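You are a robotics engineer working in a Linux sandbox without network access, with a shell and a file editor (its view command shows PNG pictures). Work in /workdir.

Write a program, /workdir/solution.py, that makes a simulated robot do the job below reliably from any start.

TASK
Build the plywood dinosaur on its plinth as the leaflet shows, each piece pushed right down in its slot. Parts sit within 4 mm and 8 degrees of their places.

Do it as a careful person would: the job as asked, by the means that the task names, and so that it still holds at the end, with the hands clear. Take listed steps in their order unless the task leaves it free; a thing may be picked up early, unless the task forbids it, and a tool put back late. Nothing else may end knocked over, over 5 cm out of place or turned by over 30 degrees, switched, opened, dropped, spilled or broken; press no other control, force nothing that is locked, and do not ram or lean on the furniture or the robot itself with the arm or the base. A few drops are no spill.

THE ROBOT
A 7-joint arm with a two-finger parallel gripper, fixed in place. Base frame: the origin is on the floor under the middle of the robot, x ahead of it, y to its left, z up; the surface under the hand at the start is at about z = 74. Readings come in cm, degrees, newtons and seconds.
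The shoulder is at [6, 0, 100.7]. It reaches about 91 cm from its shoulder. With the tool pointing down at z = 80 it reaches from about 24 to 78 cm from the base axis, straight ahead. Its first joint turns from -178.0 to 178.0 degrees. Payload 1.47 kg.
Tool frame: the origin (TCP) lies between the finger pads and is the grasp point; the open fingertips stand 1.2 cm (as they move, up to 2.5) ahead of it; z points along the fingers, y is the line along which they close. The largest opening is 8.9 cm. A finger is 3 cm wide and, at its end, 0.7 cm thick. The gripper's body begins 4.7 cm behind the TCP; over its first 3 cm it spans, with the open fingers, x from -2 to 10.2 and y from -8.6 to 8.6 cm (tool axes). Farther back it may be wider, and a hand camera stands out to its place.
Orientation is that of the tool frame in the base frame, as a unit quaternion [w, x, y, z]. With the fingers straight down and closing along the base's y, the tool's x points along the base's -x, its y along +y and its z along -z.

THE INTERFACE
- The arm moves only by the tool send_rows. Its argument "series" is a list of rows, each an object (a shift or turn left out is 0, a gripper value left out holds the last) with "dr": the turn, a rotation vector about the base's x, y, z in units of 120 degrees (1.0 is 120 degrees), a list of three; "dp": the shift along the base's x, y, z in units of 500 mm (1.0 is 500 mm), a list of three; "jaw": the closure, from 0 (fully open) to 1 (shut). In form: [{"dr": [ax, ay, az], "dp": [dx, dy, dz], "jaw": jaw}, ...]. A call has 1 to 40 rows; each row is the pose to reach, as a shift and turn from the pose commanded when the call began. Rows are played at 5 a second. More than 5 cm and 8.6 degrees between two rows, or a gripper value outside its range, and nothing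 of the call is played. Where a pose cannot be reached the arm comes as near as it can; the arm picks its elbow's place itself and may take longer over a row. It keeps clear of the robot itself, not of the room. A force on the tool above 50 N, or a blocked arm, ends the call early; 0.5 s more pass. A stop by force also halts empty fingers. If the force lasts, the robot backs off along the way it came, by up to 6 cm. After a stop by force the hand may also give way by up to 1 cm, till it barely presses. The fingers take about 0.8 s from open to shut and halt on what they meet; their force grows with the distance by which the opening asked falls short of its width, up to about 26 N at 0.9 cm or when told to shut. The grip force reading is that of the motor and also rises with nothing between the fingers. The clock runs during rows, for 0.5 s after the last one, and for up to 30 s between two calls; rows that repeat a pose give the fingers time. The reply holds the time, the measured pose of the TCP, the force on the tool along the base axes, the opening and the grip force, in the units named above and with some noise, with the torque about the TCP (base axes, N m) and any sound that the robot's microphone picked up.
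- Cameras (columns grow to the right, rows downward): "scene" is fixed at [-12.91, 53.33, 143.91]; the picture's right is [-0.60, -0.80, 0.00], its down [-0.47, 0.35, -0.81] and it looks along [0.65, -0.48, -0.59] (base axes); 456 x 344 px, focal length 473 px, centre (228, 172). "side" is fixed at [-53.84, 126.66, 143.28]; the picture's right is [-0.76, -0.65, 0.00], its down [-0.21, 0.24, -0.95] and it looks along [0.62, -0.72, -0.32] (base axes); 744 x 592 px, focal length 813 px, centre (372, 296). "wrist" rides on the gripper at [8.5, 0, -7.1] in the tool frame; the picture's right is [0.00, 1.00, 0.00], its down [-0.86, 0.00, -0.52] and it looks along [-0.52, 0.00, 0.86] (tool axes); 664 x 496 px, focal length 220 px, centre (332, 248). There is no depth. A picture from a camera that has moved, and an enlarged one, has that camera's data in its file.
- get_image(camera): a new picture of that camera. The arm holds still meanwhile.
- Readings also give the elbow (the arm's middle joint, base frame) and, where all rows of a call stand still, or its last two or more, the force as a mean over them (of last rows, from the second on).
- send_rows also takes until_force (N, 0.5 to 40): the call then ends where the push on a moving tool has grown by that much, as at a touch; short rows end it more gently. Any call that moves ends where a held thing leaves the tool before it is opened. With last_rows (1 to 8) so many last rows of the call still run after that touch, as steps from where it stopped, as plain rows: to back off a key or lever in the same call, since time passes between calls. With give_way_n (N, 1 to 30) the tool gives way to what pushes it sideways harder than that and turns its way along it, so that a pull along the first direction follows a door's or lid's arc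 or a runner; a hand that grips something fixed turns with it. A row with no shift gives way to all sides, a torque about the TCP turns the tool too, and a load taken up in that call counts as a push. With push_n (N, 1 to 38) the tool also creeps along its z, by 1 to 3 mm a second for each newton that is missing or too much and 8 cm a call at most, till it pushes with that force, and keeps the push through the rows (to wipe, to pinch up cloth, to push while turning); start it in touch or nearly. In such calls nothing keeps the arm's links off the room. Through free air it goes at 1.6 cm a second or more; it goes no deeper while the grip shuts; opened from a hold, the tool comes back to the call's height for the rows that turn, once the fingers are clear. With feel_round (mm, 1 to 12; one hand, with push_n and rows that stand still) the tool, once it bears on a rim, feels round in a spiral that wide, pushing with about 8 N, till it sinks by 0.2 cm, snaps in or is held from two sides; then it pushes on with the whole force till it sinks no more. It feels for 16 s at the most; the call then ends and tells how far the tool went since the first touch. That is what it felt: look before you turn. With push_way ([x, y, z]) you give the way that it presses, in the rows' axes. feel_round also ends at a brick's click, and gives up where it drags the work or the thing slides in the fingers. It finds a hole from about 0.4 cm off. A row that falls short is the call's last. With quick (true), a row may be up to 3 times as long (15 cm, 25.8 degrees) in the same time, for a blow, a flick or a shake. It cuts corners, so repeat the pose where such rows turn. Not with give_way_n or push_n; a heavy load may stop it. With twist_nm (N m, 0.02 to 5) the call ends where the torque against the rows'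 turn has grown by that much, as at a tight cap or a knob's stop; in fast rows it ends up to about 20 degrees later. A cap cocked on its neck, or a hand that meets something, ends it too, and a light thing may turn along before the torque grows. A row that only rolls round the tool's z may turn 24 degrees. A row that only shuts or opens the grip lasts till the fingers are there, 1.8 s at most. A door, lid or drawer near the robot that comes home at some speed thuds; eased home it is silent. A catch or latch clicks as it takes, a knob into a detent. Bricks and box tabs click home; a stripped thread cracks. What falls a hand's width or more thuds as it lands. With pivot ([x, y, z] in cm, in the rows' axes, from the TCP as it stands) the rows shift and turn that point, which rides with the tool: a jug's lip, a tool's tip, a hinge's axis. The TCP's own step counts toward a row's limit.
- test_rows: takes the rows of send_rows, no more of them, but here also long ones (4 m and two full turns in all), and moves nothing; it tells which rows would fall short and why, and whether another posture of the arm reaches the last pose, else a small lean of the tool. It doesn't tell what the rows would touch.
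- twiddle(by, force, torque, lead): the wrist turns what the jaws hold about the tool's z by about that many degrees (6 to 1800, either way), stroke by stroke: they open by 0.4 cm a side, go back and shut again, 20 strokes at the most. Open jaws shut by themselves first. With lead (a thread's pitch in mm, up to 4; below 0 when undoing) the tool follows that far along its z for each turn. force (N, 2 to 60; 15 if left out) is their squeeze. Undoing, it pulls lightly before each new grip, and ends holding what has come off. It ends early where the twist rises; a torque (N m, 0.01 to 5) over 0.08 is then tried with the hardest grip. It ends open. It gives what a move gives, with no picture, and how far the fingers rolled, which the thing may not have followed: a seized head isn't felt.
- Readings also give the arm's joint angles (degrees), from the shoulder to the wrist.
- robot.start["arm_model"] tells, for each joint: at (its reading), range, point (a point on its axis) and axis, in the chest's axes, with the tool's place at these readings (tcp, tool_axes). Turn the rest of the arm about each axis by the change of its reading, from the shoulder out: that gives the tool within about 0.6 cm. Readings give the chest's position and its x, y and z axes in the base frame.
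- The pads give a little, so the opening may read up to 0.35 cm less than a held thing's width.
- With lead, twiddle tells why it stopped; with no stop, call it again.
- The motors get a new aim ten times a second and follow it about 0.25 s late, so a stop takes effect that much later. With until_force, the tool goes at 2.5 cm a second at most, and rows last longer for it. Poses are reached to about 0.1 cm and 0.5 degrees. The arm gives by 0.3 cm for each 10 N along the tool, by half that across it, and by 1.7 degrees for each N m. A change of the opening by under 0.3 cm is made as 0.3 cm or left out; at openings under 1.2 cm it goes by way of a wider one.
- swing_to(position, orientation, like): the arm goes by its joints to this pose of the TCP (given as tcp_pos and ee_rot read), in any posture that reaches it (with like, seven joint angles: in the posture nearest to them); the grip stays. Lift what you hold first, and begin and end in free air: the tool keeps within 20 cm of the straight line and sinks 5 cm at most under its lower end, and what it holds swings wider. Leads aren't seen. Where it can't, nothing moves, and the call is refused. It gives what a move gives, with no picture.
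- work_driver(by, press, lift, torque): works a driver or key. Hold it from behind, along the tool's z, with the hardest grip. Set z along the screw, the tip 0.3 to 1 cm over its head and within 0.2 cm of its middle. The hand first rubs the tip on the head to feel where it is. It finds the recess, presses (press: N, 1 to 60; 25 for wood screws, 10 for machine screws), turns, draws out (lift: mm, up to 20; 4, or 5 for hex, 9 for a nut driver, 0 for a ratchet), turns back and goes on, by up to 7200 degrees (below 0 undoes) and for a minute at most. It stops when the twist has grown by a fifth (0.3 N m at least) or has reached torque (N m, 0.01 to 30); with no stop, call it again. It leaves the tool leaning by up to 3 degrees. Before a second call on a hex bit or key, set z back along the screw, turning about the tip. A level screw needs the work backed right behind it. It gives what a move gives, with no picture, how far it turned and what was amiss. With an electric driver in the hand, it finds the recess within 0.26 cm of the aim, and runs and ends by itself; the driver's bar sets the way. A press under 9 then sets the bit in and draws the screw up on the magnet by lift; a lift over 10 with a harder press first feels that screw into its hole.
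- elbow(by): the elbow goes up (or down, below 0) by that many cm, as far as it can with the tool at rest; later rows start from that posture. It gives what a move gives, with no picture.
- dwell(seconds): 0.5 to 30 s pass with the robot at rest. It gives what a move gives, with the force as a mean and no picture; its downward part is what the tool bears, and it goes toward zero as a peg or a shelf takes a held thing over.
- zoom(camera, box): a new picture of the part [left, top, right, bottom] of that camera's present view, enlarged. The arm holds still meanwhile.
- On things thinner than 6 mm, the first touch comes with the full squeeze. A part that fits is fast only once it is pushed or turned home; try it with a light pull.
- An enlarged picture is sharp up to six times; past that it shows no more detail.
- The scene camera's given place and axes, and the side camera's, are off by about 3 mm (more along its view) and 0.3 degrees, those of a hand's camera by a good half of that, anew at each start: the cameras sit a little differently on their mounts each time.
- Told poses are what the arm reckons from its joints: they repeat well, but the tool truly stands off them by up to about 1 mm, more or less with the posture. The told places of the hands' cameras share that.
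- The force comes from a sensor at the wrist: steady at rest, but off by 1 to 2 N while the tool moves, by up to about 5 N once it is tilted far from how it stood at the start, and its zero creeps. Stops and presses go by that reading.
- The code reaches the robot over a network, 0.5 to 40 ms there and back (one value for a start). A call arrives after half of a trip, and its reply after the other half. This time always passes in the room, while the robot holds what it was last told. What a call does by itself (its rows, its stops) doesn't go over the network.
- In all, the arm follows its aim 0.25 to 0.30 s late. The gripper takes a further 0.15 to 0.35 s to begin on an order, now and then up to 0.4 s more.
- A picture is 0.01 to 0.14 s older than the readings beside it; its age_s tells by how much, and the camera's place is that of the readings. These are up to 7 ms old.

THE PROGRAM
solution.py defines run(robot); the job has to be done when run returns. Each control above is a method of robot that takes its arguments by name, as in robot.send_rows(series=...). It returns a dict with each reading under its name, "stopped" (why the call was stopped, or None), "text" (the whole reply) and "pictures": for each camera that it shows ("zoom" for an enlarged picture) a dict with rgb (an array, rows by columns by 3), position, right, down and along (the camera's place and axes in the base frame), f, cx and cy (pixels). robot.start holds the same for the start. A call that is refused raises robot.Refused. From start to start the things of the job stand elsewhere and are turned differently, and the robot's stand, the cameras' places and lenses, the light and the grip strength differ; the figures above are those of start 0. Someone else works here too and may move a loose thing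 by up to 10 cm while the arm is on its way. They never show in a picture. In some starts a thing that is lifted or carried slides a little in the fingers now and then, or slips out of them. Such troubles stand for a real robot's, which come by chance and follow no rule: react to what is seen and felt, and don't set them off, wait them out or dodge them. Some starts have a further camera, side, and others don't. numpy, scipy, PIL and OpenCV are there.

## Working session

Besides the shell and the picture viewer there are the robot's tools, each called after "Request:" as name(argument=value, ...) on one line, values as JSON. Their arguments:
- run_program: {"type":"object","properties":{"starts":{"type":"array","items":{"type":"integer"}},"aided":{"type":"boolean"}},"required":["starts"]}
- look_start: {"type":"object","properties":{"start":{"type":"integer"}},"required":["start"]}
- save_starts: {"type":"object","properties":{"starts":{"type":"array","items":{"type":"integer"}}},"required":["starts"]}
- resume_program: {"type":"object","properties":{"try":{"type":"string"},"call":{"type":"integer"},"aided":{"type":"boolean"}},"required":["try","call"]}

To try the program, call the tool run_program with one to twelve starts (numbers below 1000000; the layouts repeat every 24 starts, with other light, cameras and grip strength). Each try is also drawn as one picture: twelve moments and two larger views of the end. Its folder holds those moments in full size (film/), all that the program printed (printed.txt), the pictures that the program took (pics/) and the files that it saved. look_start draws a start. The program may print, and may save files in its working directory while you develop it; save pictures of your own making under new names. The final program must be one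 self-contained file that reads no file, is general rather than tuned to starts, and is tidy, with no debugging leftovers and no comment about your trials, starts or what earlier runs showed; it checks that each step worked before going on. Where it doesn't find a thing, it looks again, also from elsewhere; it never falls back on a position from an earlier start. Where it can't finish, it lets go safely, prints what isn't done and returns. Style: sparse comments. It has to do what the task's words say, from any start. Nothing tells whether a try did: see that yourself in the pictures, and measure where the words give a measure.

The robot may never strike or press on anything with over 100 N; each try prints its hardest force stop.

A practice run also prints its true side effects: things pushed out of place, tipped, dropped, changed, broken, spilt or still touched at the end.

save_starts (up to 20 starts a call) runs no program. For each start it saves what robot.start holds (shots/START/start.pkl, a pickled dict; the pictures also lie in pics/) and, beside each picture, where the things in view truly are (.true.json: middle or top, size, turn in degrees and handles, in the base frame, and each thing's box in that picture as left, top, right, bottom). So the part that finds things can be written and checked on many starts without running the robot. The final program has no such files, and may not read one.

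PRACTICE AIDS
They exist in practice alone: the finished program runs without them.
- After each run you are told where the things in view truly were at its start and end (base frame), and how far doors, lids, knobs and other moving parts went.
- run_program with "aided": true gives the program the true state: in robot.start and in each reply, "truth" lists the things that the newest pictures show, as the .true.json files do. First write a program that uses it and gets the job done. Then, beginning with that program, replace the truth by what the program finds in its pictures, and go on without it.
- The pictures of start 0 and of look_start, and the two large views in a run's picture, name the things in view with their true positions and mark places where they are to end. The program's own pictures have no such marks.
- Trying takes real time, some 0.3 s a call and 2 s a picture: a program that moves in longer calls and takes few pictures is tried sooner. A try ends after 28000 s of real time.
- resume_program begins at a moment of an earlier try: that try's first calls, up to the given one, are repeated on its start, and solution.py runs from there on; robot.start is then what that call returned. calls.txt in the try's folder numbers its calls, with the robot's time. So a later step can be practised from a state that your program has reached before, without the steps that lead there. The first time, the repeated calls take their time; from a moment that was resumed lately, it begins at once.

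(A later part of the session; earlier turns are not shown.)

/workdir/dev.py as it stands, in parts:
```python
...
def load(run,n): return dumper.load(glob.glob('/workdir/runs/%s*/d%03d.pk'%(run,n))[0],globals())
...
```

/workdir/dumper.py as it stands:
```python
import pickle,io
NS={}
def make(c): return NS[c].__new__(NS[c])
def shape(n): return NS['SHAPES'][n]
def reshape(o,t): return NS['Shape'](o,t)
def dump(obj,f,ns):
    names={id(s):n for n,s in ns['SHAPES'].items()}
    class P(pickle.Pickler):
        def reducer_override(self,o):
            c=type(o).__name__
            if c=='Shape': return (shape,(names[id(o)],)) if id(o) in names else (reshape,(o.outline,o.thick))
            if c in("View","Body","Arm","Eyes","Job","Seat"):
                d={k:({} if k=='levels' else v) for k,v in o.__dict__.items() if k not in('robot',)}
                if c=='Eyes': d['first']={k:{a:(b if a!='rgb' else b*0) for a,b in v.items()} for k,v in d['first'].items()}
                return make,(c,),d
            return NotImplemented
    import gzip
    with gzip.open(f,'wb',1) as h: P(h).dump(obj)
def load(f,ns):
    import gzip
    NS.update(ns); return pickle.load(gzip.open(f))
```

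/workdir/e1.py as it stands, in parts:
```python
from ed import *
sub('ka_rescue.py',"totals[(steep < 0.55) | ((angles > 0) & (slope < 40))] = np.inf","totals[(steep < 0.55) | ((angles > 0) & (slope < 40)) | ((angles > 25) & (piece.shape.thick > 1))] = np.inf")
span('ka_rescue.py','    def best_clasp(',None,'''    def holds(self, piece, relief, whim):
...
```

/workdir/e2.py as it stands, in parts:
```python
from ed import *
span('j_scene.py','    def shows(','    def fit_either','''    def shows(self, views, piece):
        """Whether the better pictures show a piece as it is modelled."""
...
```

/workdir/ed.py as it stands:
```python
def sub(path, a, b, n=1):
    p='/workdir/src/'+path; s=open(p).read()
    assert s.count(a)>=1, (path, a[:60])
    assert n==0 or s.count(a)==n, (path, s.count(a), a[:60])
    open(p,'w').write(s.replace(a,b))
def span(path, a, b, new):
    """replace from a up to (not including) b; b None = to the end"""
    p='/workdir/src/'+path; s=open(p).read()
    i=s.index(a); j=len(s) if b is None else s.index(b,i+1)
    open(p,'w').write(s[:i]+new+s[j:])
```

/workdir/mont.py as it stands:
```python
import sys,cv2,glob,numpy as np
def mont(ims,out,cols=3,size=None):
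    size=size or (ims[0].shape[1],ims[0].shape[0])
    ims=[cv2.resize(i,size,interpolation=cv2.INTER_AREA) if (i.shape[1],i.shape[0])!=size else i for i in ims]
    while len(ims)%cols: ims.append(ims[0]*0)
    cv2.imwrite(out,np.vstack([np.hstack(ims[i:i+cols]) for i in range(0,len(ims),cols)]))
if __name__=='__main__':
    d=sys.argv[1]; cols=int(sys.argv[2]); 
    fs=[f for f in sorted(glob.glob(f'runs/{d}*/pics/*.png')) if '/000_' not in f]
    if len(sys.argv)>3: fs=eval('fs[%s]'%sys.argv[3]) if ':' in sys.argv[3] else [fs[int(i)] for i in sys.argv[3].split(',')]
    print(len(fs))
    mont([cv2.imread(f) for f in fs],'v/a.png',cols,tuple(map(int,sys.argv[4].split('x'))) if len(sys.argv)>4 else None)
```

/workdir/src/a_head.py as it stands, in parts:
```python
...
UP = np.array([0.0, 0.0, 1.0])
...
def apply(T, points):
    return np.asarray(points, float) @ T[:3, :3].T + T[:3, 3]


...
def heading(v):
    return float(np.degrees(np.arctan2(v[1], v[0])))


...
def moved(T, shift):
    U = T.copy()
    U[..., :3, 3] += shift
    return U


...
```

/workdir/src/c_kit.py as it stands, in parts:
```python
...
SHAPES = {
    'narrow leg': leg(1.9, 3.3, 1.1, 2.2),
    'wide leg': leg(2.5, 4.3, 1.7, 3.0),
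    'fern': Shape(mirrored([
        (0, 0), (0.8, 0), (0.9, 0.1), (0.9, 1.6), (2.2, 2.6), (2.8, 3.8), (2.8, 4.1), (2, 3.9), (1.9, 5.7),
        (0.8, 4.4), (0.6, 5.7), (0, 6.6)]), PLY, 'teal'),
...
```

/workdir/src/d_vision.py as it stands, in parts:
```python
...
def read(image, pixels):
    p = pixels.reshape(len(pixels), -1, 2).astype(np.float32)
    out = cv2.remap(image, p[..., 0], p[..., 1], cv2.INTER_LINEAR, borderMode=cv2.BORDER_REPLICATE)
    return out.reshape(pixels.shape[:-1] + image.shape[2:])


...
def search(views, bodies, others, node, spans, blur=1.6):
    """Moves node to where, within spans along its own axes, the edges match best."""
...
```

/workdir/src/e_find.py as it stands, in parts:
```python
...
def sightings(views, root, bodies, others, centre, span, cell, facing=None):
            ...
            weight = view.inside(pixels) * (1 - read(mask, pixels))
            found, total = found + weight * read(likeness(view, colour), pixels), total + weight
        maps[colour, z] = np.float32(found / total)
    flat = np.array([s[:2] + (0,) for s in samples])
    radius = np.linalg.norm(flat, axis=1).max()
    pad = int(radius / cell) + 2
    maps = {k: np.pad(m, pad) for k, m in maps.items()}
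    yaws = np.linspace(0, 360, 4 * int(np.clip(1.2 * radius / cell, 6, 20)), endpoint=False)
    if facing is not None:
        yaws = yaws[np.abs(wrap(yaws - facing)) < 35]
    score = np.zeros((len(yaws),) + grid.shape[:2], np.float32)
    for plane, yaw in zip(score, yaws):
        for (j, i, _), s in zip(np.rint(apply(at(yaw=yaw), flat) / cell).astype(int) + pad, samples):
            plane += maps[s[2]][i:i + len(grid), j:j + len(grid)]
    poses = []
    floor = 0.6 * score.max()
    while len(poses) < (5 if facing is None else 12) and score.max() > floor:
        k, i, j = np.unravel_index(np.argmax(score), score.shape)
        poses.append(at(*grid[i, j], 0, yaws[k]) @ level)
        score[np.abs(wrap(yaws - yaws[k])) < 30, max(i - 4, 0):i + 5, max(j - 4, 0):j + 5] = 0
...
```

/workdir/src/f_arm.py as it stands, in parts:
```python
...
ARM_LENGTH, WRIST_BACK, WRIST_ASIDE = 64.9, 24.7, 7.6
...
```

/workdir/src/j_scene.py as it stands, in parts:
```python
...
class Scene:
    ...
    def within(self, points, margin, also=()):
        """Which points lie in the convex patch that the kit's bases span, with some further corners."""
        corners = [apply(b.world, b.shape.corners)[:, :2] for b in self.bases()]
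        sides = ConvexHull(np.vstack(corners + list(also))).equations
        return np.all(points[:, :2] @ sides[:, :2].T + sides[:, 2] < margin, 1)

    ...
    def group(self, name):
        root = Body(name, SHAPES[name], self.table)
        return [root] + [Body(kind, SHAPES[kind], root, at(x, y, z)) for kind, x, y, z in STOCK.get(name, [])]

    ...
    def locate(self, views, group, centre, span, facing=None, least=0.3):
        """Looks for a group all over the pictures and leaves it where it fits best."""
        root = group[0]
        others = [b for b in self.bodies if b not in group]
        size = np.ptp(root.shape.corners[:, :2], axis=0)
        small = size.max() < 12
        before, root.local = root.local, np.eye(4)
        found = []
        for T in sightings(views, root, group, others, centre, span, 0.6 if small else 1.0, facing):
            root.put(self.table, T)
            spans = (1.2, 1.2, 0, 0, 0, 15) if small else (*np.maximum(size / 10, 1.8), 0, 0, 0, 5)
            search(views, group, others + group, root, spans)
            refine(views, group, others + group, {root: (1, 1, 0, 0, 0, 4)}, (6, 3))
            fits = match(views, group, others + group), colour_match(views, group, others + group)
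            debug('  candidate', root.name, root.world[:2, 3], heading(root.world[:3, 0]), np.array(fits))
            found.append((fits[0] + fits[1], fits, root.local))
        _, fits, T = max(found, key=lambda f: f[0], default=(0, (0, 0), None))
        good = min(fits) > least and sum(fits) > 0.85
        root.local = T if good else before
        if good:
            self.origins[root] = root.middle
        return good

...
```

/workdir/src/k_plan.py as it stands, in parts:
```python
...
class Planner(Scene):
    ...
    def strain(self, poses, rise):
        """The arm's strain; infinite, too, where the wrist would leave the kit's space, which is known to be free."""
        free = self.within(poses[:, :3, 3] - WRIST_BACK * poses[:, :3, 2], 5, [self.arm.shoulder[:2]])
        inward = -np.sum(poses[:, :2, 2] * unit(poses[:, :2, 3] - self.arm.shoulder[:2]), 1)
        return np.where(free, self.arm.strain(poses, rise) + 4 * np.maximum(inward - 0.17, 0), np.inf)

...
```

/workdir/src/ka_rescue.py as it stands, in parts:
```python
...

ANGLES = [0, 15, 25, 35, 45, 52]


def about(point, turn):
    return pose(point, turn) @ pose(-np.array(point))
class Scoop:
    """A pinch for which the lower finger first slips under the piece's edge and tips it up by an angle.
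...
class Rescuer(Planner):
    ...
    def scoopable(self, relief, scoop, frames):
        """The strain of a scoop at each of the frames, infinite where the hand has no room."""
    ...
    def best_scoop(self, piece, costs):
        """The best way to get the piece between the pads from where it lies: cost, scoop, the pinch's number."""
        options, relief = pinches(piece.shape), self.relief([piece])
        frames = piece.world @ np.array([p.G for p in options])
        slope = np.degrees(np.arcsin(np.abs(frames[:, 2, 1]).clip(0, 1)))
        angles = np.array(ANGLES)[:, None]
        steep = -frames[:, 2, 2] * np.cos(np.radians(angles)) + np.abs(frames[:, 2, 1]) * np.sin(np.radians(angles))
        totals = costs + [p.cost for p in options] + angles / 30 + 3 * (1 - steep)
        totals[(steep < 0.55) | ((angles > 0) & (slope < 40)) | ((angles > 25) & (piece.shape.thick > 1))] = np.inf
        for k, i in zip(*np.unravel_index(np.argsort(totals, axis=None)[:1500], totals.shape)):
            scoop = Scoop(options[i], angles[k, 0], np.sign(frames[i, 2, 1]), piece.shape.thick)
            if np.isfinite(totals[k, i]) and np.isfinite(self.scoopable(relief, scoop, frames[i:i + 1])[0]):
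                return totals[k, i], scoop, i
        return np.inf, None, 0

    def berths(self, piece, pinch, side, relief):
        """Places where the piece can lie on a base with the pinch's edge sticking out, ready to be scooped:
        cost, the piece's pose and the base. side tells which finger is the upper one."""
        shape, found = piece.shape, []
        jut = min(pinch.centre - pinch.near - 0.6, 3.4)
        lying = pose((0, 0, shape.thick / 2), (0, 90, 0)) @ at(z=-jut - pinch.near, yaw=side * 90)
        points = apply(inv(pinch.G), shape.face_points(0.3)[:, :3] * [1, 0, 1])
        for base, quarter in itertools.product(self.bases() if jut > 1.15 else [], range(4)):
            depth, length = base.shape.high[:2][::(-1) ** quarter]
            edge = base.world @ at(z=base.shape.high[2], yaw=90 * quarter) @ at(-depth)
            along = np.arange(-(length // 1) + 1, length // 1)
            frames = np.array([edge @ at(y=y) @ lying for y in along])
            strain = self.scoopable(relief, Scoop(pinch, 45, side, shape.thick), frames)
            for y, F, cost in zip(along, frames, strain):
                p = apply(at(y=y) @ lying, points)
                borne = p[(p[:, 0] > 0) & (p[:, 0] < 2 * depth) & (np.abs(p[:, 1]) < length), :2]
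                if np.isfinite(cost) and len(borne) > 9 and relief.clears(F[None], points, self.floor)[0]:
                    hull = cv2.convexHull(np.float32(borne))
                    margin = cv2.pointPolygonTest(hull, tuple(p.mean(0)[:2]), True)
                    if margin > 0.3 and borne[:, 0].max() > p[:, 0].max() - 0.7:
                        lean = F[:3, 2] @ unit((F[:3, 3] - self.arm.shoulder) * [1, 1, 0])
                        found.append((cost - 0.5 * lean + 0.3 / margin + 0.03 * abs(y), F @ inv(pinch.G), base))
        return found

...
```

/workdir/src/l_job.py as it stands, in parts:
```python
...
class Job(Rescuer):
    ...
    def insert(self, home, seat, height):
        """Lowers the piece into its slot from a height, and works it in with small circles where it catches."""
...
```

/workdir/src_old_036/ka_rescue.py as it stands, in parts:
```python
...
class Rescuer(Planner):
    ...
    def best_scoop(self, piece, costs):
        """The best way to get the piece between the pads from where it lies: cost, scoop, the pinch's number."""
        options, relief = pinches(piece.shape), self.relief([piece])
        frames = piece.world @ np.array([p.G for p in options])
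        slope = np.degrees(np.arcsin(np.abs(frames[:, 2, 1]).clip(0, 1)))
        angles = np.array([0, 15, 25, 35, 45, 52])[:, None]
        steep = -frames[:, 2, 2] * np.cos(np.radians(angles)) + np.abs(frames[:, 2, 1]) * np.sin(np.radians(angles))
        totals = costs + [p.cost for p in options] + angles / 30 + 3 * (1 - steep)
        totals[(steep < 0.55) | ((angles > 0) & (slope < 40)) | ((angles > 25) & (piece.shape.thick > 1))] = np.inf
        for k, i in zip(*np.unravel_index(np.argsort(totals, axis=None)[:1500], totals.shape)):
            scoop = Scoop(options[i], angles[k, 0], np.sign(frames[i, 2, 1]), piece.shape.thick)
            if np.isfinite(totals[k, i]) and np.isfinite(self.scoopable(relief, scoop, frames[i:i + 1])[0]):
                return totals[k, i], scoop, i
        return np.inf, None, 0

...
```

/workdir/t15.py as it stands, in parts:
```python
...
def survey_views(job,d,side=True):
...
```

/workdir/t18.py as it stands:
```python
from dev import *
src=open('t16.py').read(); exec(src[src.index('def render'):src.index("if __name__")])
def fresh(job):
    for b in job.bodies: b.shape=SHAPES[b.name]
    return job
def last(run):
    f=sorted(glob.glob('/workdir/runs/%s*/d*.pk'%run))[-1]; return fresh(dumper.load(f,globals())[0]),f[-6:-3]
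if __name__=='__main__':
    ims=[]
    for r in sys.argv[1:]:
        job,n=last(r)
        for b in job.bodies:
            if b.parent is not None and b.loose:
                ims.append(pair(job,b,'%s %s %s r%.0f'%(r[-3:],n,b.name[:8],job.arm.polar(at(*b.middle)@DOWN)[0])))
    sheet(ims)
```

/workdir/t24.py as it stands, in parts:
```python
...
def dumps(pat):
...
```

View /workdir/v/a.png

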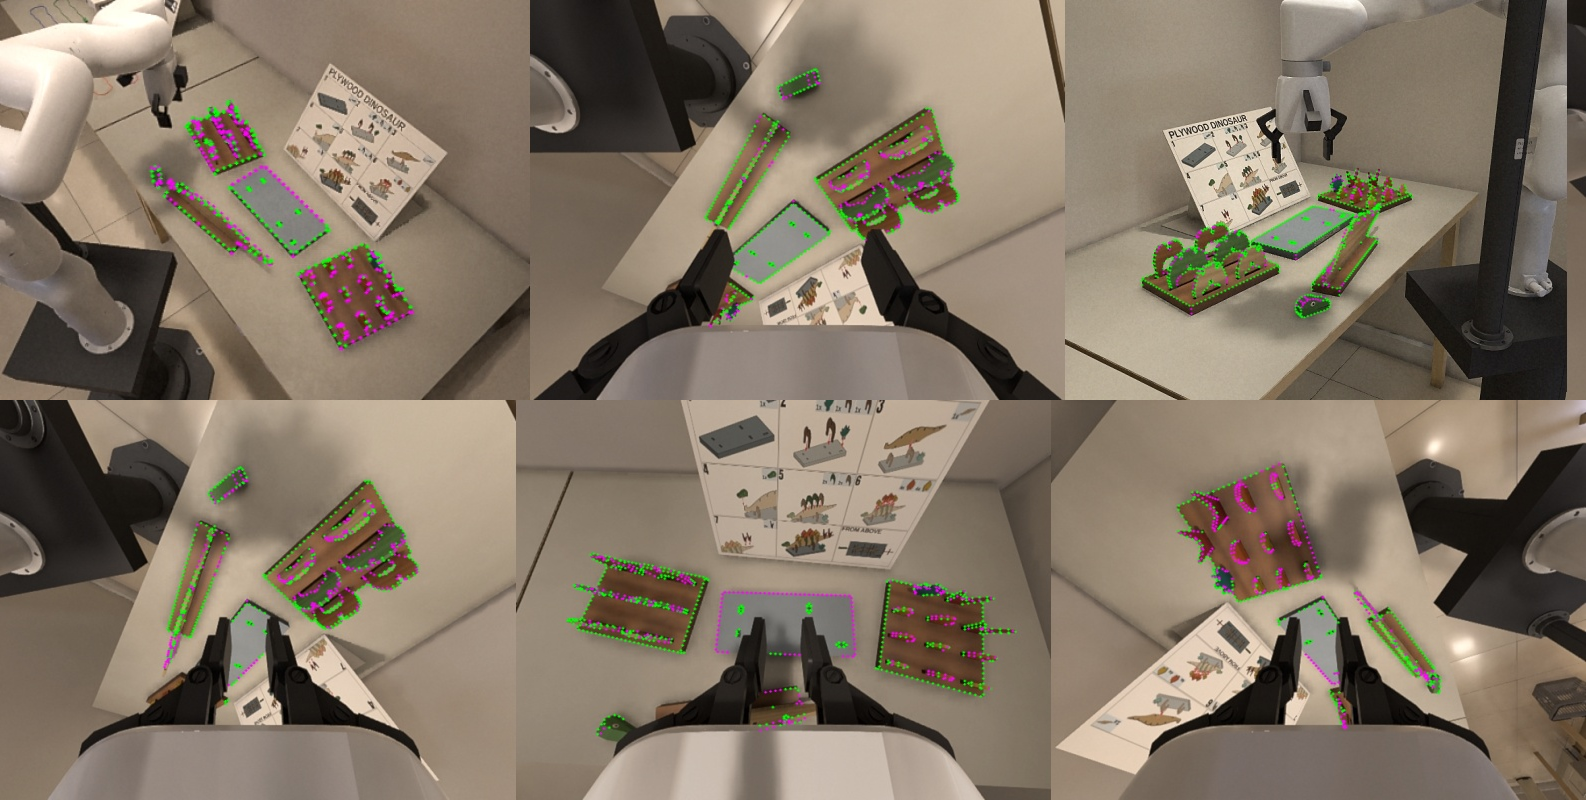

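```bash
cd /workdir && cat src/d_vision.py; cat dev.py; grep -l leaflet t*.py; ls runs/038_start175/pics | head -12; cat runs/038_start175/pics/001*.json | head -40; ls shots | wc -l
```

```text
# ---------------------------------------------------------------- fitting models to pictures

class View:
    """A picture. mount and slack are the errors of the camera's told pose, lasting and for this picture."""

    def __init__(self, picture, mount, screens=()):
        self.rgb, self.mount, self.screens = picture['rgb'], mount, list(screens)
        self.f = float(picture['f'])
        self.centre = np.array([picture['cx'], picture['cy']]) - 0.5
        self.size = np.array(self.rgb.shape[1::-1])
        axes = np.array([picture['right'], picture['down'], picture['along']]).T
        self.told = np.eye(4)
        self.told[:3, :3] = Rotation.from_matrix(axes).as_matrix()
        self.told[:3, 3] = picture['position']
        self.slack = Body('slack')
        self.levels = {}

    @property
    def world(self):
        return self.told @ self.mount.local @ self.slack.local

    def level(self, blur):
        if blur not in self.levels:
            self.levels[blur] = cv2.GaussianBlur(np.sqrt(self.rgb.astype(np.float32) + 12), (0, 0), blur)
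        return self.levels[blur]

    def project(self, points):
        v = apply(inv(self.world), points)
        depth = np.maximum(v[..., 2:], 1e-3)
        return self.f * v[..., :2] / depth + self.centre, depth[..., 0]

    def inside(self, pixels, margin=3):
        return np.all((pixels > margin) & (pixels < self.size - 1 - margin), -1)

    def scale(self, point):
        return self.f / max(self.project(point)[1], 5.0)

    def clear(self, points, bodies):
        eye = self.world[:3, 3]
        free = np.ones(len(points), bool)
        for shape, T in self.screens + [(b.shape, b.world) for b in bodies]:
            U = inv(T)
            free &= ~shape.blocks(apply(U, points), apply(U, eye))
        return free


def read(image, pixels):
    p = pixels.reshape(len(pixels), -1, 2).astype(np.float32)
    out = cv2.remap(image, p[..., 0], p[..., 1], cv2.INTER_LINEAR, borderMode=cv2.BORDER_REPLICATE)
    return out.reshape(pixels.shape[:-1] + image.shape[2:])


class Edges:
    """The edges of some bodies that a view should show, and the picture's contrast across them."""

    def __init__(self, view, bodies, others, reach, spacing=4.0, blur=0.8):
        self.view, self.bodies = view, bodies
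        eye = view.world[:3, 3]
        rows = []
        for i, body in enumerate(bodies):
            T = body.world
            e = body.shape.edge_points(spacing / view.scale(body.middle))
            look = unit(apply(inv(T), eye) - e[:, :3])
            f1, f2 = np.sum(e[:, 6:9] * look, 1), np.sum(e[:, 9:12] * look, 1)
            contour = np.minimum(f1, f2) < 0
            keep = (np.maximum(f1, f2) > 0.02) & (contour | (e[:, 12] > 0))
            keep &= np.abs(np.sum(e[:, 3:6] * look, 1)) < 0.96
            keep &= view.inside(view.project(apply(T, e[:, :3]))[0])
            lifted = apply(T, e[:, :3] + 0.03 * (e[:, 6:9] + e[:, 9:12]))
            rows.append(np.c_[e[:, :3], apply(T, e[:, :3]), e[:, 3:6] @ T[:3, :3].T, lifted,
                              contour, np.full(len(e), i)][keep])
        rows = np.vstack(rows)
        rows = rows[view.clear(rows[:, 9:12], others)]
        self.points, self.contour, self.owner = rows[:, :3], rows[:, 12] > 0, rows[:, 13].astype(int)
        self.pixels = view.project(rows[:, 3:6])[0]
        along = unit(view.project(rows[:, 3:6] + 0.01 * rows[:, 6:9])[0] - self.pixels)
        self.normal = along[:, ::-1] * [1, -1]
        self.step = blur / 1.6
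        n = int(reach / self.step) + 2
        self.steps = np.arange(-n, n + 1) * self.step
        self.contrast = np.zeros((len(rows), len(self.steps)), np.float32)
        if len(rows):
            line = self.pixels[:, None] + self.steps[None, :, None] * self.normal[:, None]
            a, b, c = [read(view.level(blur), line + k * 1.8 * blur * along[:, None]) for k in (-1, 0, 1)]
            across = np.linalg.norm(np.gradient(a + b + c, axis=1), axis=2) * 1.6 / 3
            slope = np.linalg.norm(a - c, axis=2) / 3.6
            self.contrast = np.maximum(across - slope, 0) * view.inside(line, 1)
            self.floor = 2.5 * np.quantile(across, 0.3) + 0.01

    def linearise(self, free):
        """Where each point lies along its normal now, and how that changes with the free poses."""
        X = np.zeros_like(self.points)
        for i, body in enumerate(self.bodies):
            X[self.owner == i] = apply(body.world, self.points[self.owner == i])
        C = self.view.world
        pixels, depth = self.view.project(X)
        g = np.c_[self.normal * self.view.f, -np.sum(self.normal * (pixels - self.view.centre), 1)]
        g = (g / depth[:, None]) @ C[:3, :3].T
        J = np.zeros((len(X), 6 * len(free)))
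        for k, node in enumerate(free):
            if node in (self.view.mount, self.view.slack):
                T, sign = C, -np.ones(len(X))
            else:
                T, sign = node.world, np.array([node in b.chain() for b in self.bodies], float)[self.owner]
            if sign.any():
                J[:, 6 * k:6 * k + 6] = sign[:, None] * np.c_[
                    g @ T[:3, :3], np.radians(np.cross(X - T[:3, 3], g) @ T[:3, :3])]
        return np.sum(self.normal * (pixels - self.pixels), 1), J

    def peaks(self, count=4):
        g = self.contrast
        top = (g[:, 1:-1] > g[:, :-2]) & (g[:, 1:-1] >= g[:, 2:]) & (g[:, 1:-1] > self.floor)
        height = np.where(top, g[:, 1:-1], 0)
        j = np.argsort(-height, 1)[:, :count]
        i = np.arange(len(g))[:, None]
        a, b, c = g[i, j], g[i, j + 1], g[i, j + 2]
        place = self.steps[j + 1] + self.step * np.clip((a - c) / (2 * (a - 2 * b + c) - 1e-9), -1, 1)
        return place, height[i, j] / (height[i, j] + 2 * self.floor)


def search(views, bodies, others, node, spans, blur=1.6):
    """Moves node to where, within spans along its own axes, the edges match best."""
    spans = np.array(spans, float)
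    sets = []
    for view in views:
        e = Edges(view, bodies, others, 1, 5.0, blur)
        if len(e.points) > 5:
            J = e.linearise([node])[1]
            reach = min(float(np.max(np.abs(J) @ spans)) + 2, 150)
            sets.append((Edges(view, bodies, others, reach, 5.0, blur), J))
    if not sets:
        return
    speed = np.max([np.quantile(np.abs(J), 0.9, axis=0) for _, J in sets], 0)
    counts = np.ceil(spans * speed / (1.3 * blur))
    while np.prod(2 * counts + 1) > 30000:
        counts[np.argmax(counts)] -= 1
    grid = np.array(list(itertools.product(*[np.linspace(-s, s, int(2 * n + 1)) if n else [0.0]
                                             for s, n in zip(spans, counts)])), np.float32)
    score = np.zeros(len(grid))
    for e, J in sets:
        strength = e.contrast / (e.contrast + 3 * e.floor)
        skip = 1 + len(J) // 400
        for row, j in zip(strength[::skip], (J[::skip] / e.step).astype(np.float32)):
            score += skip * row[np.clip(np.rint(grid @ j).astype(int) + len(row) // 2, 0, len(row) - 1)]
    score *= 1 - 0.04 * np.sum((grid / (spans + 1e-9)) ** 2, 1)
    best = grid[np.argmax(score)]
    node.local = node.local @ pose(best[:3], best[3:])


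def refine(views, bodies, others, free, reaches=(4.0, 2.0), prior=None):
    """Least squares on the nearest edges. free maps bodies and mounts to their six spreads."""
    nodes = list(free)
    start = {n: (prior or {}).get(n, n.local.copy()) for n in nodes}
    spread = np.maximum(np.concatenate([free[n] for n in nodes]), 1e-5)
    for reach in reaches:
        sets = [e for e in (Edges(v, bodies, others, reach + 1) for v in views) if len(e.points)]
        found = [e.peaks() for e in sets]
        for width in np.geomspace(reach, max(reach / 3, 1.0), 5):
            H = np.diag(spread ** -2.0)
            rhs = -np.concatenate([offset(start[n], n.local) for n in nodes]) / spread ** 2
            for e, (place, strength) in zip(sets, found):
                now, J = e.linearise(nodes)
                miss = place - now[:, None]
                weight = strength / (1 + (miss / (0.6 * width)) ** 2) ** 2
                pick = np.arange(len(now)), np.argmax(weight, 1)
                H += J.T @ (J * weight[pick][:, None])
                rhs += J.T @ (weight[pick] * miss[pick])
            for n, d in zip(nodes, np.linalg.solve(H, rhs).reshape(-1, 6)):
                n.local = n.local @ pose(d[:3], d[3:])


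def match(views, bodies, others):
    """The share of the bodies' expected edge points that the pictures show."""
    found = total = 0
    for view in views:
        e = Edges(view, bodies, others, 3)
        if len(e.points):
            place, strength = e.peaks()
            found += np.any((np.abs(place) < 1.3) & (strength > 0.42), 1).sum()
            total += len(place)
    return found / (total + 3)


import glob,pickle,sys
exec(''.join(open(f).read() for f in sorted(glob.glob('/workdir/src/*.py'))))
from mont import mont
np.set_printoptions(precision=2,suppress=True,linewidth=200)
def overlay(v,bodies,others=None,gain=None,k=1,screens=False):
    g=gain or 170/np.quantile(v.rgb,.9)
    im=cv2.resize(np.clip(v.rgb[:,:,::-1]*g,0,255).astype('u1'),None,fx=k,fy=k,interpolation=cv2.INTER_CUBIC)
    e=Edges(v,bodies,others or bodies,3)
    if len(e.points):
        pl,st=e.peaks(); ok=((np.abs(pl)<1.3)&(st>0)).any(1)
        for p,o in zip(e.pixels,ok): cv2.circle(im,tuple(np.round(((p+.5)*k-.5)*8).astype(int)),6,(0,255,0) if o else (255,0,255),-1,cv2.LINE_AA,3)
    if screens:
        for s,T in v.screens:
            for r in s.edges:
                p,d=v.project(apply(T,[r[:3],r[3:6]]))
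                if d.min()>.5: cv2.line(im,*[tuple((q*k).astype(int)) for q in p],(255,255,0),1)
    return im
def tool(p):
    T=np.eye(4);T[:3,:3]=p['R'];T[:3,3]=p['tcp'];return T
def racked(name,T):
    r=Body(name,SHAPES[name],None,T)
    return [r]+[Body(k,SHAPES[k],r,at(x,y,z)) for k,x,y,z in STOCK.get(name,[])]
from tr import truth
def true_groups(T):
    g={}
    by=lambda n:[t for t in T if t['name'].startswith(n)]
    t=by('dinosaur')[0]; g['plinth']=at(*t['centre'][:2],74,t['yaw'])
    t=by('head')[0]; g['head']=at(*t['centre'][:2],74,t['yaw'])@at(1.45)
    t=by('backbone')[0]; g['backbone rack']=at(*t['centre'][:2],74,t['yaw'])@at(-5.6)
    t=by('large'); g['rib rack']=at(*np.mean([u['centre'][:2] for u in t],0),74,t[0]['yaw'])
    t=by('orange'); g['plate rack']=at(*np.mean([u['centre'][:2] for u in t],0),74,t[0]['yaw'])@at(0,2.75)
    return g
def start_views(i):
    s=pickle.load(open(f'/workdir/shots/{i}/start.pkl','rb')); q=s['ee_rot']
    T=np.eye(4); T[:3,:3]=Rotation.from_quat(q[1:]+q[:1]).as_matrix(); T[:3,3]=s['tcp_pos']
    return {k:View(p,Body(k),hand_screens(T,s['gripper_width'])) for k,p in s['pictures'].items()}

import dumper
def load(run,n): return dumper.load(glob.glob('/workdir/runs/%s*/d%03d.pk'%(run,n))[0],globals())
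def debug(*a,**k): pass
t11.py
t15.py
t6.py
t7.py
000_scene.json
000_scene.png
000_side.json
000_side.png
000_wrist.json
000_wrist.png
002_wrist.json
002_wrist.png
005_wrist.json
005_wrist.png
007_wrist.json
007_wrist.png
12cat: 'runs/038_start175/pics/001*.json': No such file or directory
```

```bash
cd /workdir && cat t15.py; cat runs/038_start175/pics/002_wrist.json | tr -d ' \n'; ls runs/038_start175/*.pk | head -3
```

```text
from dev import *
import json,os
class R: pass
def survey_views(job,d,side=True):
    P=sorted(glob.glob(d+'/pics/*_wrist.json'))[:4]+[d+'/pics/000_scene.json']+[d+'/pics/000_side.json']*side
    views=[]; home=job.arm.pose; off=job.eyes.wrist
    for p in P:
        pic=json.load(open(p)); pic['rgb']=cv2.imread(p[:-4]+'png')[:,:,::-1].copy(); cam=p[:-5].split('_')[-1]
        v=View(pic,job.eyes.mounts[cam])
        v.screens=hand_screens(v.told@inv(off),8.9 if '000_' in p else 2.6) if cam=='wrist' else job.arm.screens()
        views.append(v)
    ahead=np.array([apply(at(*job.arm.shoulder[:2],job.floor,a),[r,0,0]) for r in range(30,72,2) for a in range(-30,91,2)])
    for v in [views[0]]+views[4:]: v.mount.white=table_tint([v],ahead)
    return views
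RUNS=['019_start24','017_start1','017_start2','019_start3','019_start28','019_start29','019_start6','028_start7','019_start8','019_start9','028_start34','028_start59']
if __name__=='__main__':
  import dev
  out={}; ims=[]
  for i,d in enumerate(RUNS):
   for side in (0,1):
    r=R(); r.start=pickle.load(open(f'shots/{i}/start.pkl','rb'))
    job=Job(r); views=survey_views(job,'runs/'+d,side)
    for n,T in true_groups(truth(i)).items():
        g=job.group(n); g[0].put(job.table,T); job.bodies+=g
    job.calibrate(views)
    g=job.group('leaflet'); C=[]; dev.debug=lambda *a,**k: C.append(a[4]) if 'cand' in a[0] else 0
    ok=job.locate(views,g,job.bodies[0].middle,45,heading(job.bodies[0].middle-job.arm.shoulder),.6); C=sorted(C,key=lambda c:-c.sum())
    out[i]=g[0].world; print(i,side,ok,C[0],'r%.0f face %.0f'%(np.linalg.norm(g[0].world[:2,3]-job.arm.shoulder[:2]),wrap(heading(g[0].world[:3,0])-heading(g[0].middle-job.arm.shoulder))),end='; ' if not side else '\n')
    if not side: ims.append(cv2.resize(overlay(views[4],g,job.bodies+g),(400,302),interpolation=cv2.INTER_AREA))
  pickle.dump(out,open('v/leaflets.pk','wb'))
  cv2.imwrite('v/a.png',np.vstack([np.hstack(ims[i:i+4]) for i in (0,4,8)]))
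{"position":[6.71,48.74,110.09],"right":[0.1833,0.9831,0.002],"down":[0.8417,-0.158,0.5163],"along":[0.5079,-0.093,-0.8565],"f":220.3,"cx":332.0,"cy":248.0,"age_s":0.103}runs/038_start175/d003.pk
runs/038_start175/d004.pk
runs/038_start175/d005.pk
```

```bash
cd /workdir && cat > t28.py <<'E'
from t15 import *
import dev,time
from t18 import fresh
import t18
def one(d,side):
    job=dumper.load(sorted(glob.glob(d+'/d*.pk'))[0],dev.__dict__)[0]
    for b in job.bodies: b.shape=dev.SHAPES[b.name]
    if side and 'side' not in job.eyes.mounts: return
    job.bodies=[b for b in job.bodies if b.name!='leaflet']
    job.arm.hand.local=moved(job.arm.pose,60*UP)
    views=survey_views(job,d,side)
    for v in views[4:]: v.screens=views[0].screens
    g=job.group('leaflet'); C=[]; dev.debug=lambda *a,**k: C.append(a[4]) if 'cand' in a[0] else 0
    t=time.time(); ok=job.locate(views,g,job.bodies[0].middle,45,heading(job.bodies[0].middle-job.arm.shoulder),.6)
    return '%s%s:%d/%.0fs'%(d[-3:],'s'*side,sum(min(c)>.6 and c[0]>max(x[0] for x in C)-.05 for c in C),time.time()-t)
out=[]
for d in sorted(glob.glob('runs/03[3678]_*')):
    for side in (0,1):
        r=one(d,side)
        if r: out.append(r)
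print(' '.join(out))
E
time python3 t28.py
```

```text
148:2/1s 148s:2/1s 149:2/1s 149s:3/1s 150:2/1s 150s:2/1s 175:2/1s 175s:1/1s 176:1/1s 176s:2/1s 177:2/1s 177s:2/1s 178:2/1s 178s:2/1s 179:2/1s 179s:2/1s 192:2/1s 192s:2/1s 193:3/1s 193s:2/1s 194:2/1s 194s:2/1s 195:2/1s 195s:2/1s 216:1/1s 217:2/1s 218:2/1s 219:2/1s 221:2/1s 222:3/1s 223:1/1s 224:1/1s 225:1/1s 226:2/1s 227:2/1s 192:2/1s 192s:3/1s 193:2/1s 193s:2/1s 194:2/1s 194s:2/1s 148:2/1s 148s:2/1s 149:2/1s 149s:3/1s 150:2/1s 150s:2/1s 175:2/1s 175s:1/1s 176:2/1s 176s:1/1s 177:2/1s 177s:2/1s 178:2/1s 178s:2/1s 179:2/1s 179s:2/1s
real	1m9.852s
user	1m8.148s
sys	0m1.252s
```

```bash
cd /workdir && python3 - <<'E'
from ed import *
sub('j_scene.py',"""            search(views, group, others + group, root, spans)
""","""            if facing is not None:
                search(views, group, others + group, root, (4, 6, 0, 0, 0, 12), 3.0)
            search(views, group, others + group, root, spans)
""")
E
time python3 t28.py
```

```text
148:5/1s 148s:5/2s 149:7/1s 149s:7/2s 150:5/1s 150s:5/2s 175:4/1s 175s:7/2s 176:7/1s 176s:7/2s 177:6/1s 177s:7/2s 178:8/1s 178s:8/2s 179:7/1s 179s:6/2s 192:6/1s 192s:7/2s 193:8/1s 193s:7/1s 194:6/1s 194s:7/1s 195:9/1s 195s:6/1s 216:5/1s 217:6/1s 218:4/1s 219:6/1s 221:6/1s 222:5/1s 223:4/1s 224:8/1s 225:5/1s 226:5/1s 227:6/1s 192:6/1s 192s:8/2s 193:8/1s 193s:6/2s 194:7/1s 194s:9/2s 148:5/1s 148s:5/2s 149:7/1s 149s:7/2s 150:5/1s 150s:5/2s 175:3/1s 175s:6/2s 176:7/1s 176s:7/2s 177:6/1s 177s:7/2s 178:8/1s 178s:7/2s 179:5/1s 179s:6/2s
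real	1m27.950s
user	1m26.681s
sys	0m1.436s
```

```bash
cd /workdir && cat t16.py | sed -n '1,60p'; cat t24.py t26.py; python3 t18.py 038_start175 038_start176 038_start177 038_start178
```

```text
from t11 import *
def render(job,piece,eye,size=330,span=26):
    c=piece.middle; z=unit(c-eye); x=unit(np.cross(z,UP+[1e-3,0,0])); y=np.cross(z,x)
    im=np.full((size,size,3),200,np.uint8); faces=[]
    col=dict(blue=(170,140,110),green=(50,120,60),rack=(70,100,150),birch=(130,170,200),leg=(40,70,110),yellow=(30,190,210),orange=(30,110,220),red=(40,40,170),teal=(130,130,20),print=(240,240,240))
    P=[];Cs=[]
    for b in job.bodies:
        p=b.shape.face_points(0.09 if b.shape.thick<2 else 0.11); T=b.world
        w=apply(T,p[:,:3]); k=np.linalg.norm(w-c,axis=1)<span
        n=p[k,3:]@T[:3,:3].T; sh=0.6+0.4*np.abs(n@unit([.3,.5,1]))
        P.append(w[k]); Cs.append(sh[:,None]*np.array((255,0,255) if b is piece else col[b.shape.colour]))
    P=np.vstack(P)-c;Cs=np.vstack(Cs); o=np.argsort(-P@z)
    u=(np.c_[P@x,P@y][o]*size/span+size/2).astype(int); k=np.all((u>=0)&(u<size-1),1); u=u[k]; Cs=Cs[o][k]
    idx=np.full((size,size),-1)
    for a in (0,1):
        for b in (0,1): np.maximum.at(idx,(u[:,1]+a,u[:,0]+b),np.arange(len(u)))
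    im[idx>=0]=Cs[idx[idx>=0]]
    return im
def pair(job,piece,label,size=250):
    out=unit((piece.middle-job.arm.shoulder)*[1,1,0])
    a=render(job,piece,piece.middle+100*UP-out,size); b=render(job,piece,piece.middle+35*UP-out*80+np.cross(UP,out)*40,size)
    cv2.putText(a,label,(3,14),0,.5,(0,0,255),1); return np.hstack([a,b])
def sheet(ims,cols=3):
    ims+=[ims[0]*0]*(-len(ims)%cols)
    cv2.imwrite('v/a.png',np.vstack([np.hstack(ims[i:i+cols]) for i in range(0,len(ims),cols)]))
if __name__=='__main__':
    ims=[]
    for k in ks:
        job,piece,seat,m,_=setup(k); ims.append(pair(job,piece,'%d %s'%(k,piece.name)))
    sheet(ims)
"""plans for all fallen-piece cases"""
from dev import *
import re,os,time
src=open('t16.py').read(); exec(src[src.index('def render'):src.index("if __name__")])
def fresh(job):
    for b in job.bodies: b.shape=SHAPES[b.name]
    job.rng=np.random.default_rng(0); return job
def collect():
    import t11
    out=[]
    argv=sys.argv
    for k in range(len(t11.C)+4):
        job,piece,seat,m,_=t11.setup(k)
        if m>.35: dumper.dump((job,piece,seat),'v/cases/old%02d.pk'%k,vars(t11))
def dumps(pat):
    for d in sorted(glob.glob('runs/%s*'%pat)):
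        seen=[]
        for f in sorted(glob.glob(d+'/d*.pk')):
            t=dumper.load(f,globals()); job=t[0]
            for b in job.bodies:
                if b.parent is not None and b.loose and all(np.linalg.norm(b.middle-m)>.7 for m in seen):
                    seen.append(b.middle); seat=[s for s in job.seats if s.piece is None and s.kind==b.name]
                    if seat and not job.family(job.hold): dumper.dump((fresh(job),b,seat[0]),'v/cases/%s_%s_%s_%d.pk'%(d[5:8],d.split('start')[1],f[-6:-3],len(seen)),globals())
def case(n):
    job,piece,seat=dumper.load('v/cases/%s.pk'%n,globals()); return fresh(job),piece,seat
def plan(job,piece,seat):
    costs,turns=job.seatable(piece,seat)
    c,sc,i=job.best_scoop(piece,costs)
    b=job.best_berth(piece,costs,0) if c>5 and piece.shape.thick<1 else (np.inf,)
    if b[0]+3<c: return 'C%.0f'%b[0]
    if sc: return 'S%.0f'%c
    c,sc,_=job.best_scoop(piece,np.array([0 if p.far>TIP+1.8 else np.inf for p in pinches(piece.shape)]))
    home=job.tipping(piece,sc.pinch.G) if sc else None
    carry=job.best_clearing(piece,0) if home is None or abs(piece.world[2,1])>.7 else None
    return ('STAND' if carry[2][2,2]>.9 else 'BRING') if carry else 'TIP' if home is not None else 'NOTIP' if sc else 'STUCK'
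if __name__=='__main__':
    names=sys.argv[1:] or [os.path.basename(f)[:-3] for f in sorted(glob.glob('v/cases/*.pk'))]
    res={}
    for n in names:
        t=time.time(); job,piece,seat=case(n); r=res[n]=plan(job,piece,seat); t=time.time()-t
        if r[1:].isdigit() and t<12: continue
        print(n,piece.name,r,'t%.0f'%t,flush=True)
    print(len(res),sum(r[0]=='S' and r[1:].isdigit() for r in res.values()),sum(r[0]=='C' for r in res.values()))
    pickle.dump(res,open('v/plans.pk','wb'))
from t24 import *
ims=[]
for n in sys.argv[1:]:
    job,piece,seat=case(n); ims.append(pair(job,piece,'%s r%.0f'%(n,job.arm.polar(at(*piece.middle)@DOWN)[0])))
sheet(ims)
```

View /workdir/v/a.png

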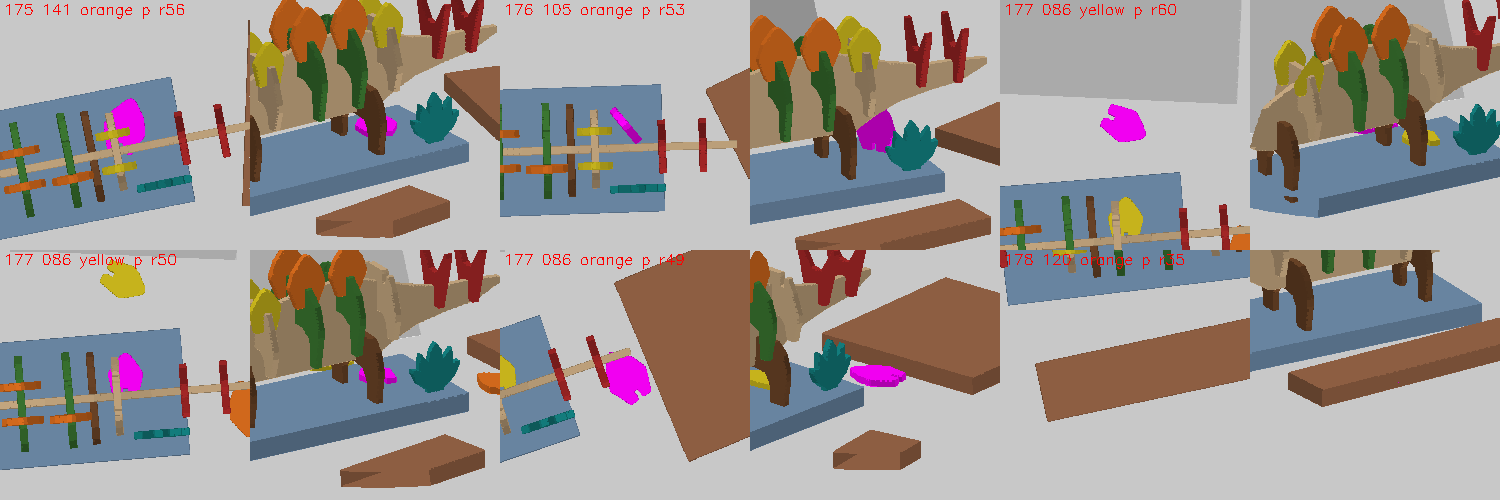

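```bash
cd /workdir && python3 - <<'E'
import glob,re
n=0;tot=0
seen=set()
for f in sorted(glob.glob('runs/*/log.txt')):
    t=open(f).read()
    if 'DROP' in t or 'TRIAL' in t: continue
    st=f.split('start')[1].split('/')[0]
    L=t.split('\n'); kind=''; lift=0; pl=t.count('=====')
    for i,l in enumerate(L):
        if '=====' in l: kind=l.split('=====')[1].strip()
        if re.search(r'play 1 \{\} 0 ',l): lift=i
        if 'SLIPPED' in l or 'left the tool' in l and not any('SLIPPED' in x for x in L[i:i+3]):
            prev=[x for x in L[lift+1:i+1] if ' play ' in x]
            fd=[x for x in L[i:i+30] if 'FOUND' in x][:1]
            m=re.search(r'play (\d+) (\{.*?\}).*stopped in row (\d+)',prev[-1]) if prev else None
            print(f[5:-8],kind,'| plays',len(prev),m.groups() if m else '', (re.search(r'FOUND.*?\].*?\]',fd[0])[0] if fd else ''))
E
```

```text
018_start7 wide leg | plays 2 ('17', '{}', '16') 
018_start7 wide leg | plays 2 ('17', '{}', '16') 
019_start24 backbone | plays 2 ('13', '{}', '10') 
028_start24 fern | plays 2 ('25', '{}', '7') FOUND 0.86 [ 60.65 -27.65  78.06] [-0.99 -0.1  -0.  ]
028_start7 wide leg | plays 2 ('17', '{}', '17') FOUND 0.63 [48.5  34.08 76.39] [0. 0. 1.]
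028_start7 yellow plate | plays 2 ('31', '{}', '8') FOUND 0.52 [61.66 -1.47 74.27] [-0.  0. -1.]
031_start101 orange plate | plays 3 ('6', "{'until_force': 4.0}", '5') FOUND 0.78 [48.81 38.93 90.97] [-0.55 -0.84 -0.03]
031_start96 orange plate | plays 2 ('27', '{}', '12') FOUND 0.72 [ 52.5  -34.17  78.63] [-0.87 -0.5   0.  ]
036_start217 wide leg | plays 3 ('11', "{'until_force': 4.0}", '4') FOUND 0.74 [43.02 41.6  78.89] [-0.47  0.88 -0.  ]
036_start217 orange plate | plays 2 ('30', '{}', '9') FOUND 0.88 [67.19 15.18 76.16] [ 0.01 -0.01 -1.  ]
036_start217 yellow plate | plays 2 ('32', '{}', '8') FOUND 0.73 [62.21 29.27 76.13] [-0.    0.01 -1.  ]
036_start225 tail spikes | plays 2 ('19', '{}', '14') FOUND 0.70 [ 54.86 -26.89  79.02] [0.79 0.61 0.  ]
```

```bash
cd /workdir && python3 - <<'E'
from ed import *
sub('ka_rescue.py',"angles = np.array(ANGLES)[:, None]","angles = np.array([0, 15, 25, 35, 45, 52])[:, None]")
sub('ka_rescue.py',"ANGLES = [0, 15, 25, 35, 45, 52]\n\n\n","")
sub('ka_rescue.py',"angles / 30 + 3 * (1 - steep)","angles / 30 + np.maximum(angles - 35, 0) / 8 + 3 * (1 - steep)")
span('ka_rescue.py',"        for k, i in zip(*np.unravel_index(np.argsort(totals, axis=None)[:1500], totals.shape)):","    def berths(",
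"""        best = (np.inf, None, 0)
        for k, i in zip(*np.unravel_index(np.argsort(totals, axis=None)[:2500], totals.shape)):
            if totals[k, i] >= best[0]:
                break
            scoop = Scoop(options[i], angles[k, 0], np.sign(frames[i, 2, 1]), piece.shape.thick)
            cost = totals[k, i] + self.scoopable(relief, scoop, frames[i:i + 1])[0]
            if cost < best[0]:
                best = (cost, scoop, i)
        return best

""")
sub('ka_rescue.py',"""            strain = self.scoopable(relief, Scoop(pinch, 45, side, shape.thick), frames)
""","""            strain = np.minimum(*[extra + self.scoopable(relief, Scoop(pinch, angle, side, shape.thick), frames)
                                  for angle, extra in ((35, 0), (45, 1.2))])
""")
E
sed -n '/def best_scoop/,/def berths/p' src/ka_rescue.py; python3 - <<'E'
import sys; sys.path.insert(0,'/workdir')
from t24 import *
dumps('037'); dumps('038')
E
ls v/cases | wc -l; time python3 t24.py
```

```text
    def best_scoop(self, piece, costs):
        """The best way to get the piece between the pads from where it lies: cost, scoop, the pinch's number."""
        options, relief = pinches(piece.shape), self.relief([piece])
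        frames = piece.world @ np.array([p.G for p in options])
        slope = np.degrees(np.arcsin(np.abs(frames[:, 2, 1]).clip(0, 1)))
        angles = np.array([0, 15, 25, 35, 45, 52])[:, None]
        steep = -frames[:, 2, 2] * np.cos(np.radians(angles)) + np.abs(frames[:, 2, 1]) * np.sin(np.radians(angles))
        totals = costs + [p.cost for p in options] + angles / 30 + np.maximum(angles - 35, 0) / 8 + 3 * (1 - steep)
        totals[(steep < 0.55) | ((angles > 0) & (slope < 40)) | ((angles > 25) & (piece.shape.thick > 1))] = np.inf
        best = (np.inf, None, 0)
        for k, i in zip(*np.unravel_index(np.argsort(totals, axis=None)[:2500], totals.shape)):
            if totals[k, i] >= best[0]:
                break
            scoop = Scoop(options[i], angles[k, 0], np.sign(frames[i, 2, 1]), piece.shape.thick)
            cost = totals[k, i] + self.scoopable(relief, scoop, frames[i:i + 1])[0]
            if cost < best[0]:
                best = (cost, scoop, i)
        return best

    def berths(self, piece, pinch, side, relief):
213
033_149_022_1 head BRING t1
033_149_025_2 head STAND t1
033_149_032_3 head STAND t1
033_149_042_4 head STAND t1
033_149_044_5 head STAND t1
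033_150_024_1 head STAND t1
033_150_027_2 head STAND t1
033_175_061_2 orange plate TIP t1
033_176_063_3 orange plate STUCK t2
033_177_046_1 yellow plate STUCK t1
033_177_053_2 yellow plate STUCK t2
033_179_071_3 orange plate STUCK t1
033_193_026_5 fern STUCK t3
033_194_030_3 head TIP t0
033_195_011_2 narrow leg BRING t12
037_192_047_7 head TIP t0
037_192_049_8 head TIP t0
037_192_051_9 head BRING t1
037_192_053_10 head BRING t1
037_192_055_11 head STAND t1
038_148_060_8 large rib TIP t0
038_149_023_1 head BRING t1
038_149_025_2 head STAND t1
038_150_024_1 head BRING t1
038_150_026_2 head STAND t1
038_175_120_7 orange plate STUCK t2
038_176_071_5 orange plate STUCK t1
038_177_043_1 yellow plate STUCK t2
038_177_050_2 yellow plate STUCK t2
038_177_064_4 orange plate STUCK t2
038_178_079_5 orange plate STUCK t2
old16 tail spikes TIP t0
old31 orange plate TIP t0
old42 head BRING t1
old52 small rib TIP t1
old54 yellow plate STUCK t1
old55 orange plate STUCK t1
old59 narrow leg TIP t1
old60 wide leg BRING t10
213 90 84
real	4m2.684s
user	4m36.924s
sys	0m1.292s
```

```bash
cd /workdir && grep -n "within(" src/*.py | cut -c1-170 && python3 - <<'E'
from ed import *
sub('k_plan.py',"""        free = self.within(poses[:, :3, 3] - WRIST_BACK * poses[:, :3, 2], 5, [self.arm.shoulder[:2]])
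""","""        leaflet = [apply(b.world, b.shape.corners)[:, :2] for b in self.bodies if b.name == 'leaflet']
        free = self.within(poses[:, :3, 3] - WRIST_BACK * poses[:, :3, 2], 5, [self.arm.shoulder[:2], *leaflet])
""")
E
S="033_176_063_3 033_177_046_1 033_177_053_2 033_179_071_3 033_193_026_5 038_175_120_7 038_176_071_5 038_177_043_1 038_177_050_2 038_177_064_4 old54 old55"; echo $S > v/stuck; python3 t24.py $S; python3 t26.py $S
```

```text
src/j_scene.py:29:    def within(self, points, margin, also=()):
src/k_plan.py:17:        free = self.within(poses[:, :3, 3] - WRIST_BACK * poses[:, :3, 2], 5, [self.arm.shoulder[:2]])
src/ka_rescue.py:138:        prices[~self.within(spots, -2)] = np.inf
033_176_063_3 orange plate STUCK t4
033_177_046_1 yellow plate STUCK t1
033_177_053_2 yellow plate STUCK t2
033_179_071_3 orange plate STUCK t1
033_193_026_5 fern STUCK t3
038_175_120_7 orange plate STUCK t2
038_176_071_5 orange plate STUCK t1
038_177_043_1 yellow plate STUCK t2
038_177_050_2 yellow plate STUCK t2
038_177_064_4 orange plate STUCK t2
old54 yellow plate STUCK t1
old55 orange plate STUCK t1
12 0 0
```

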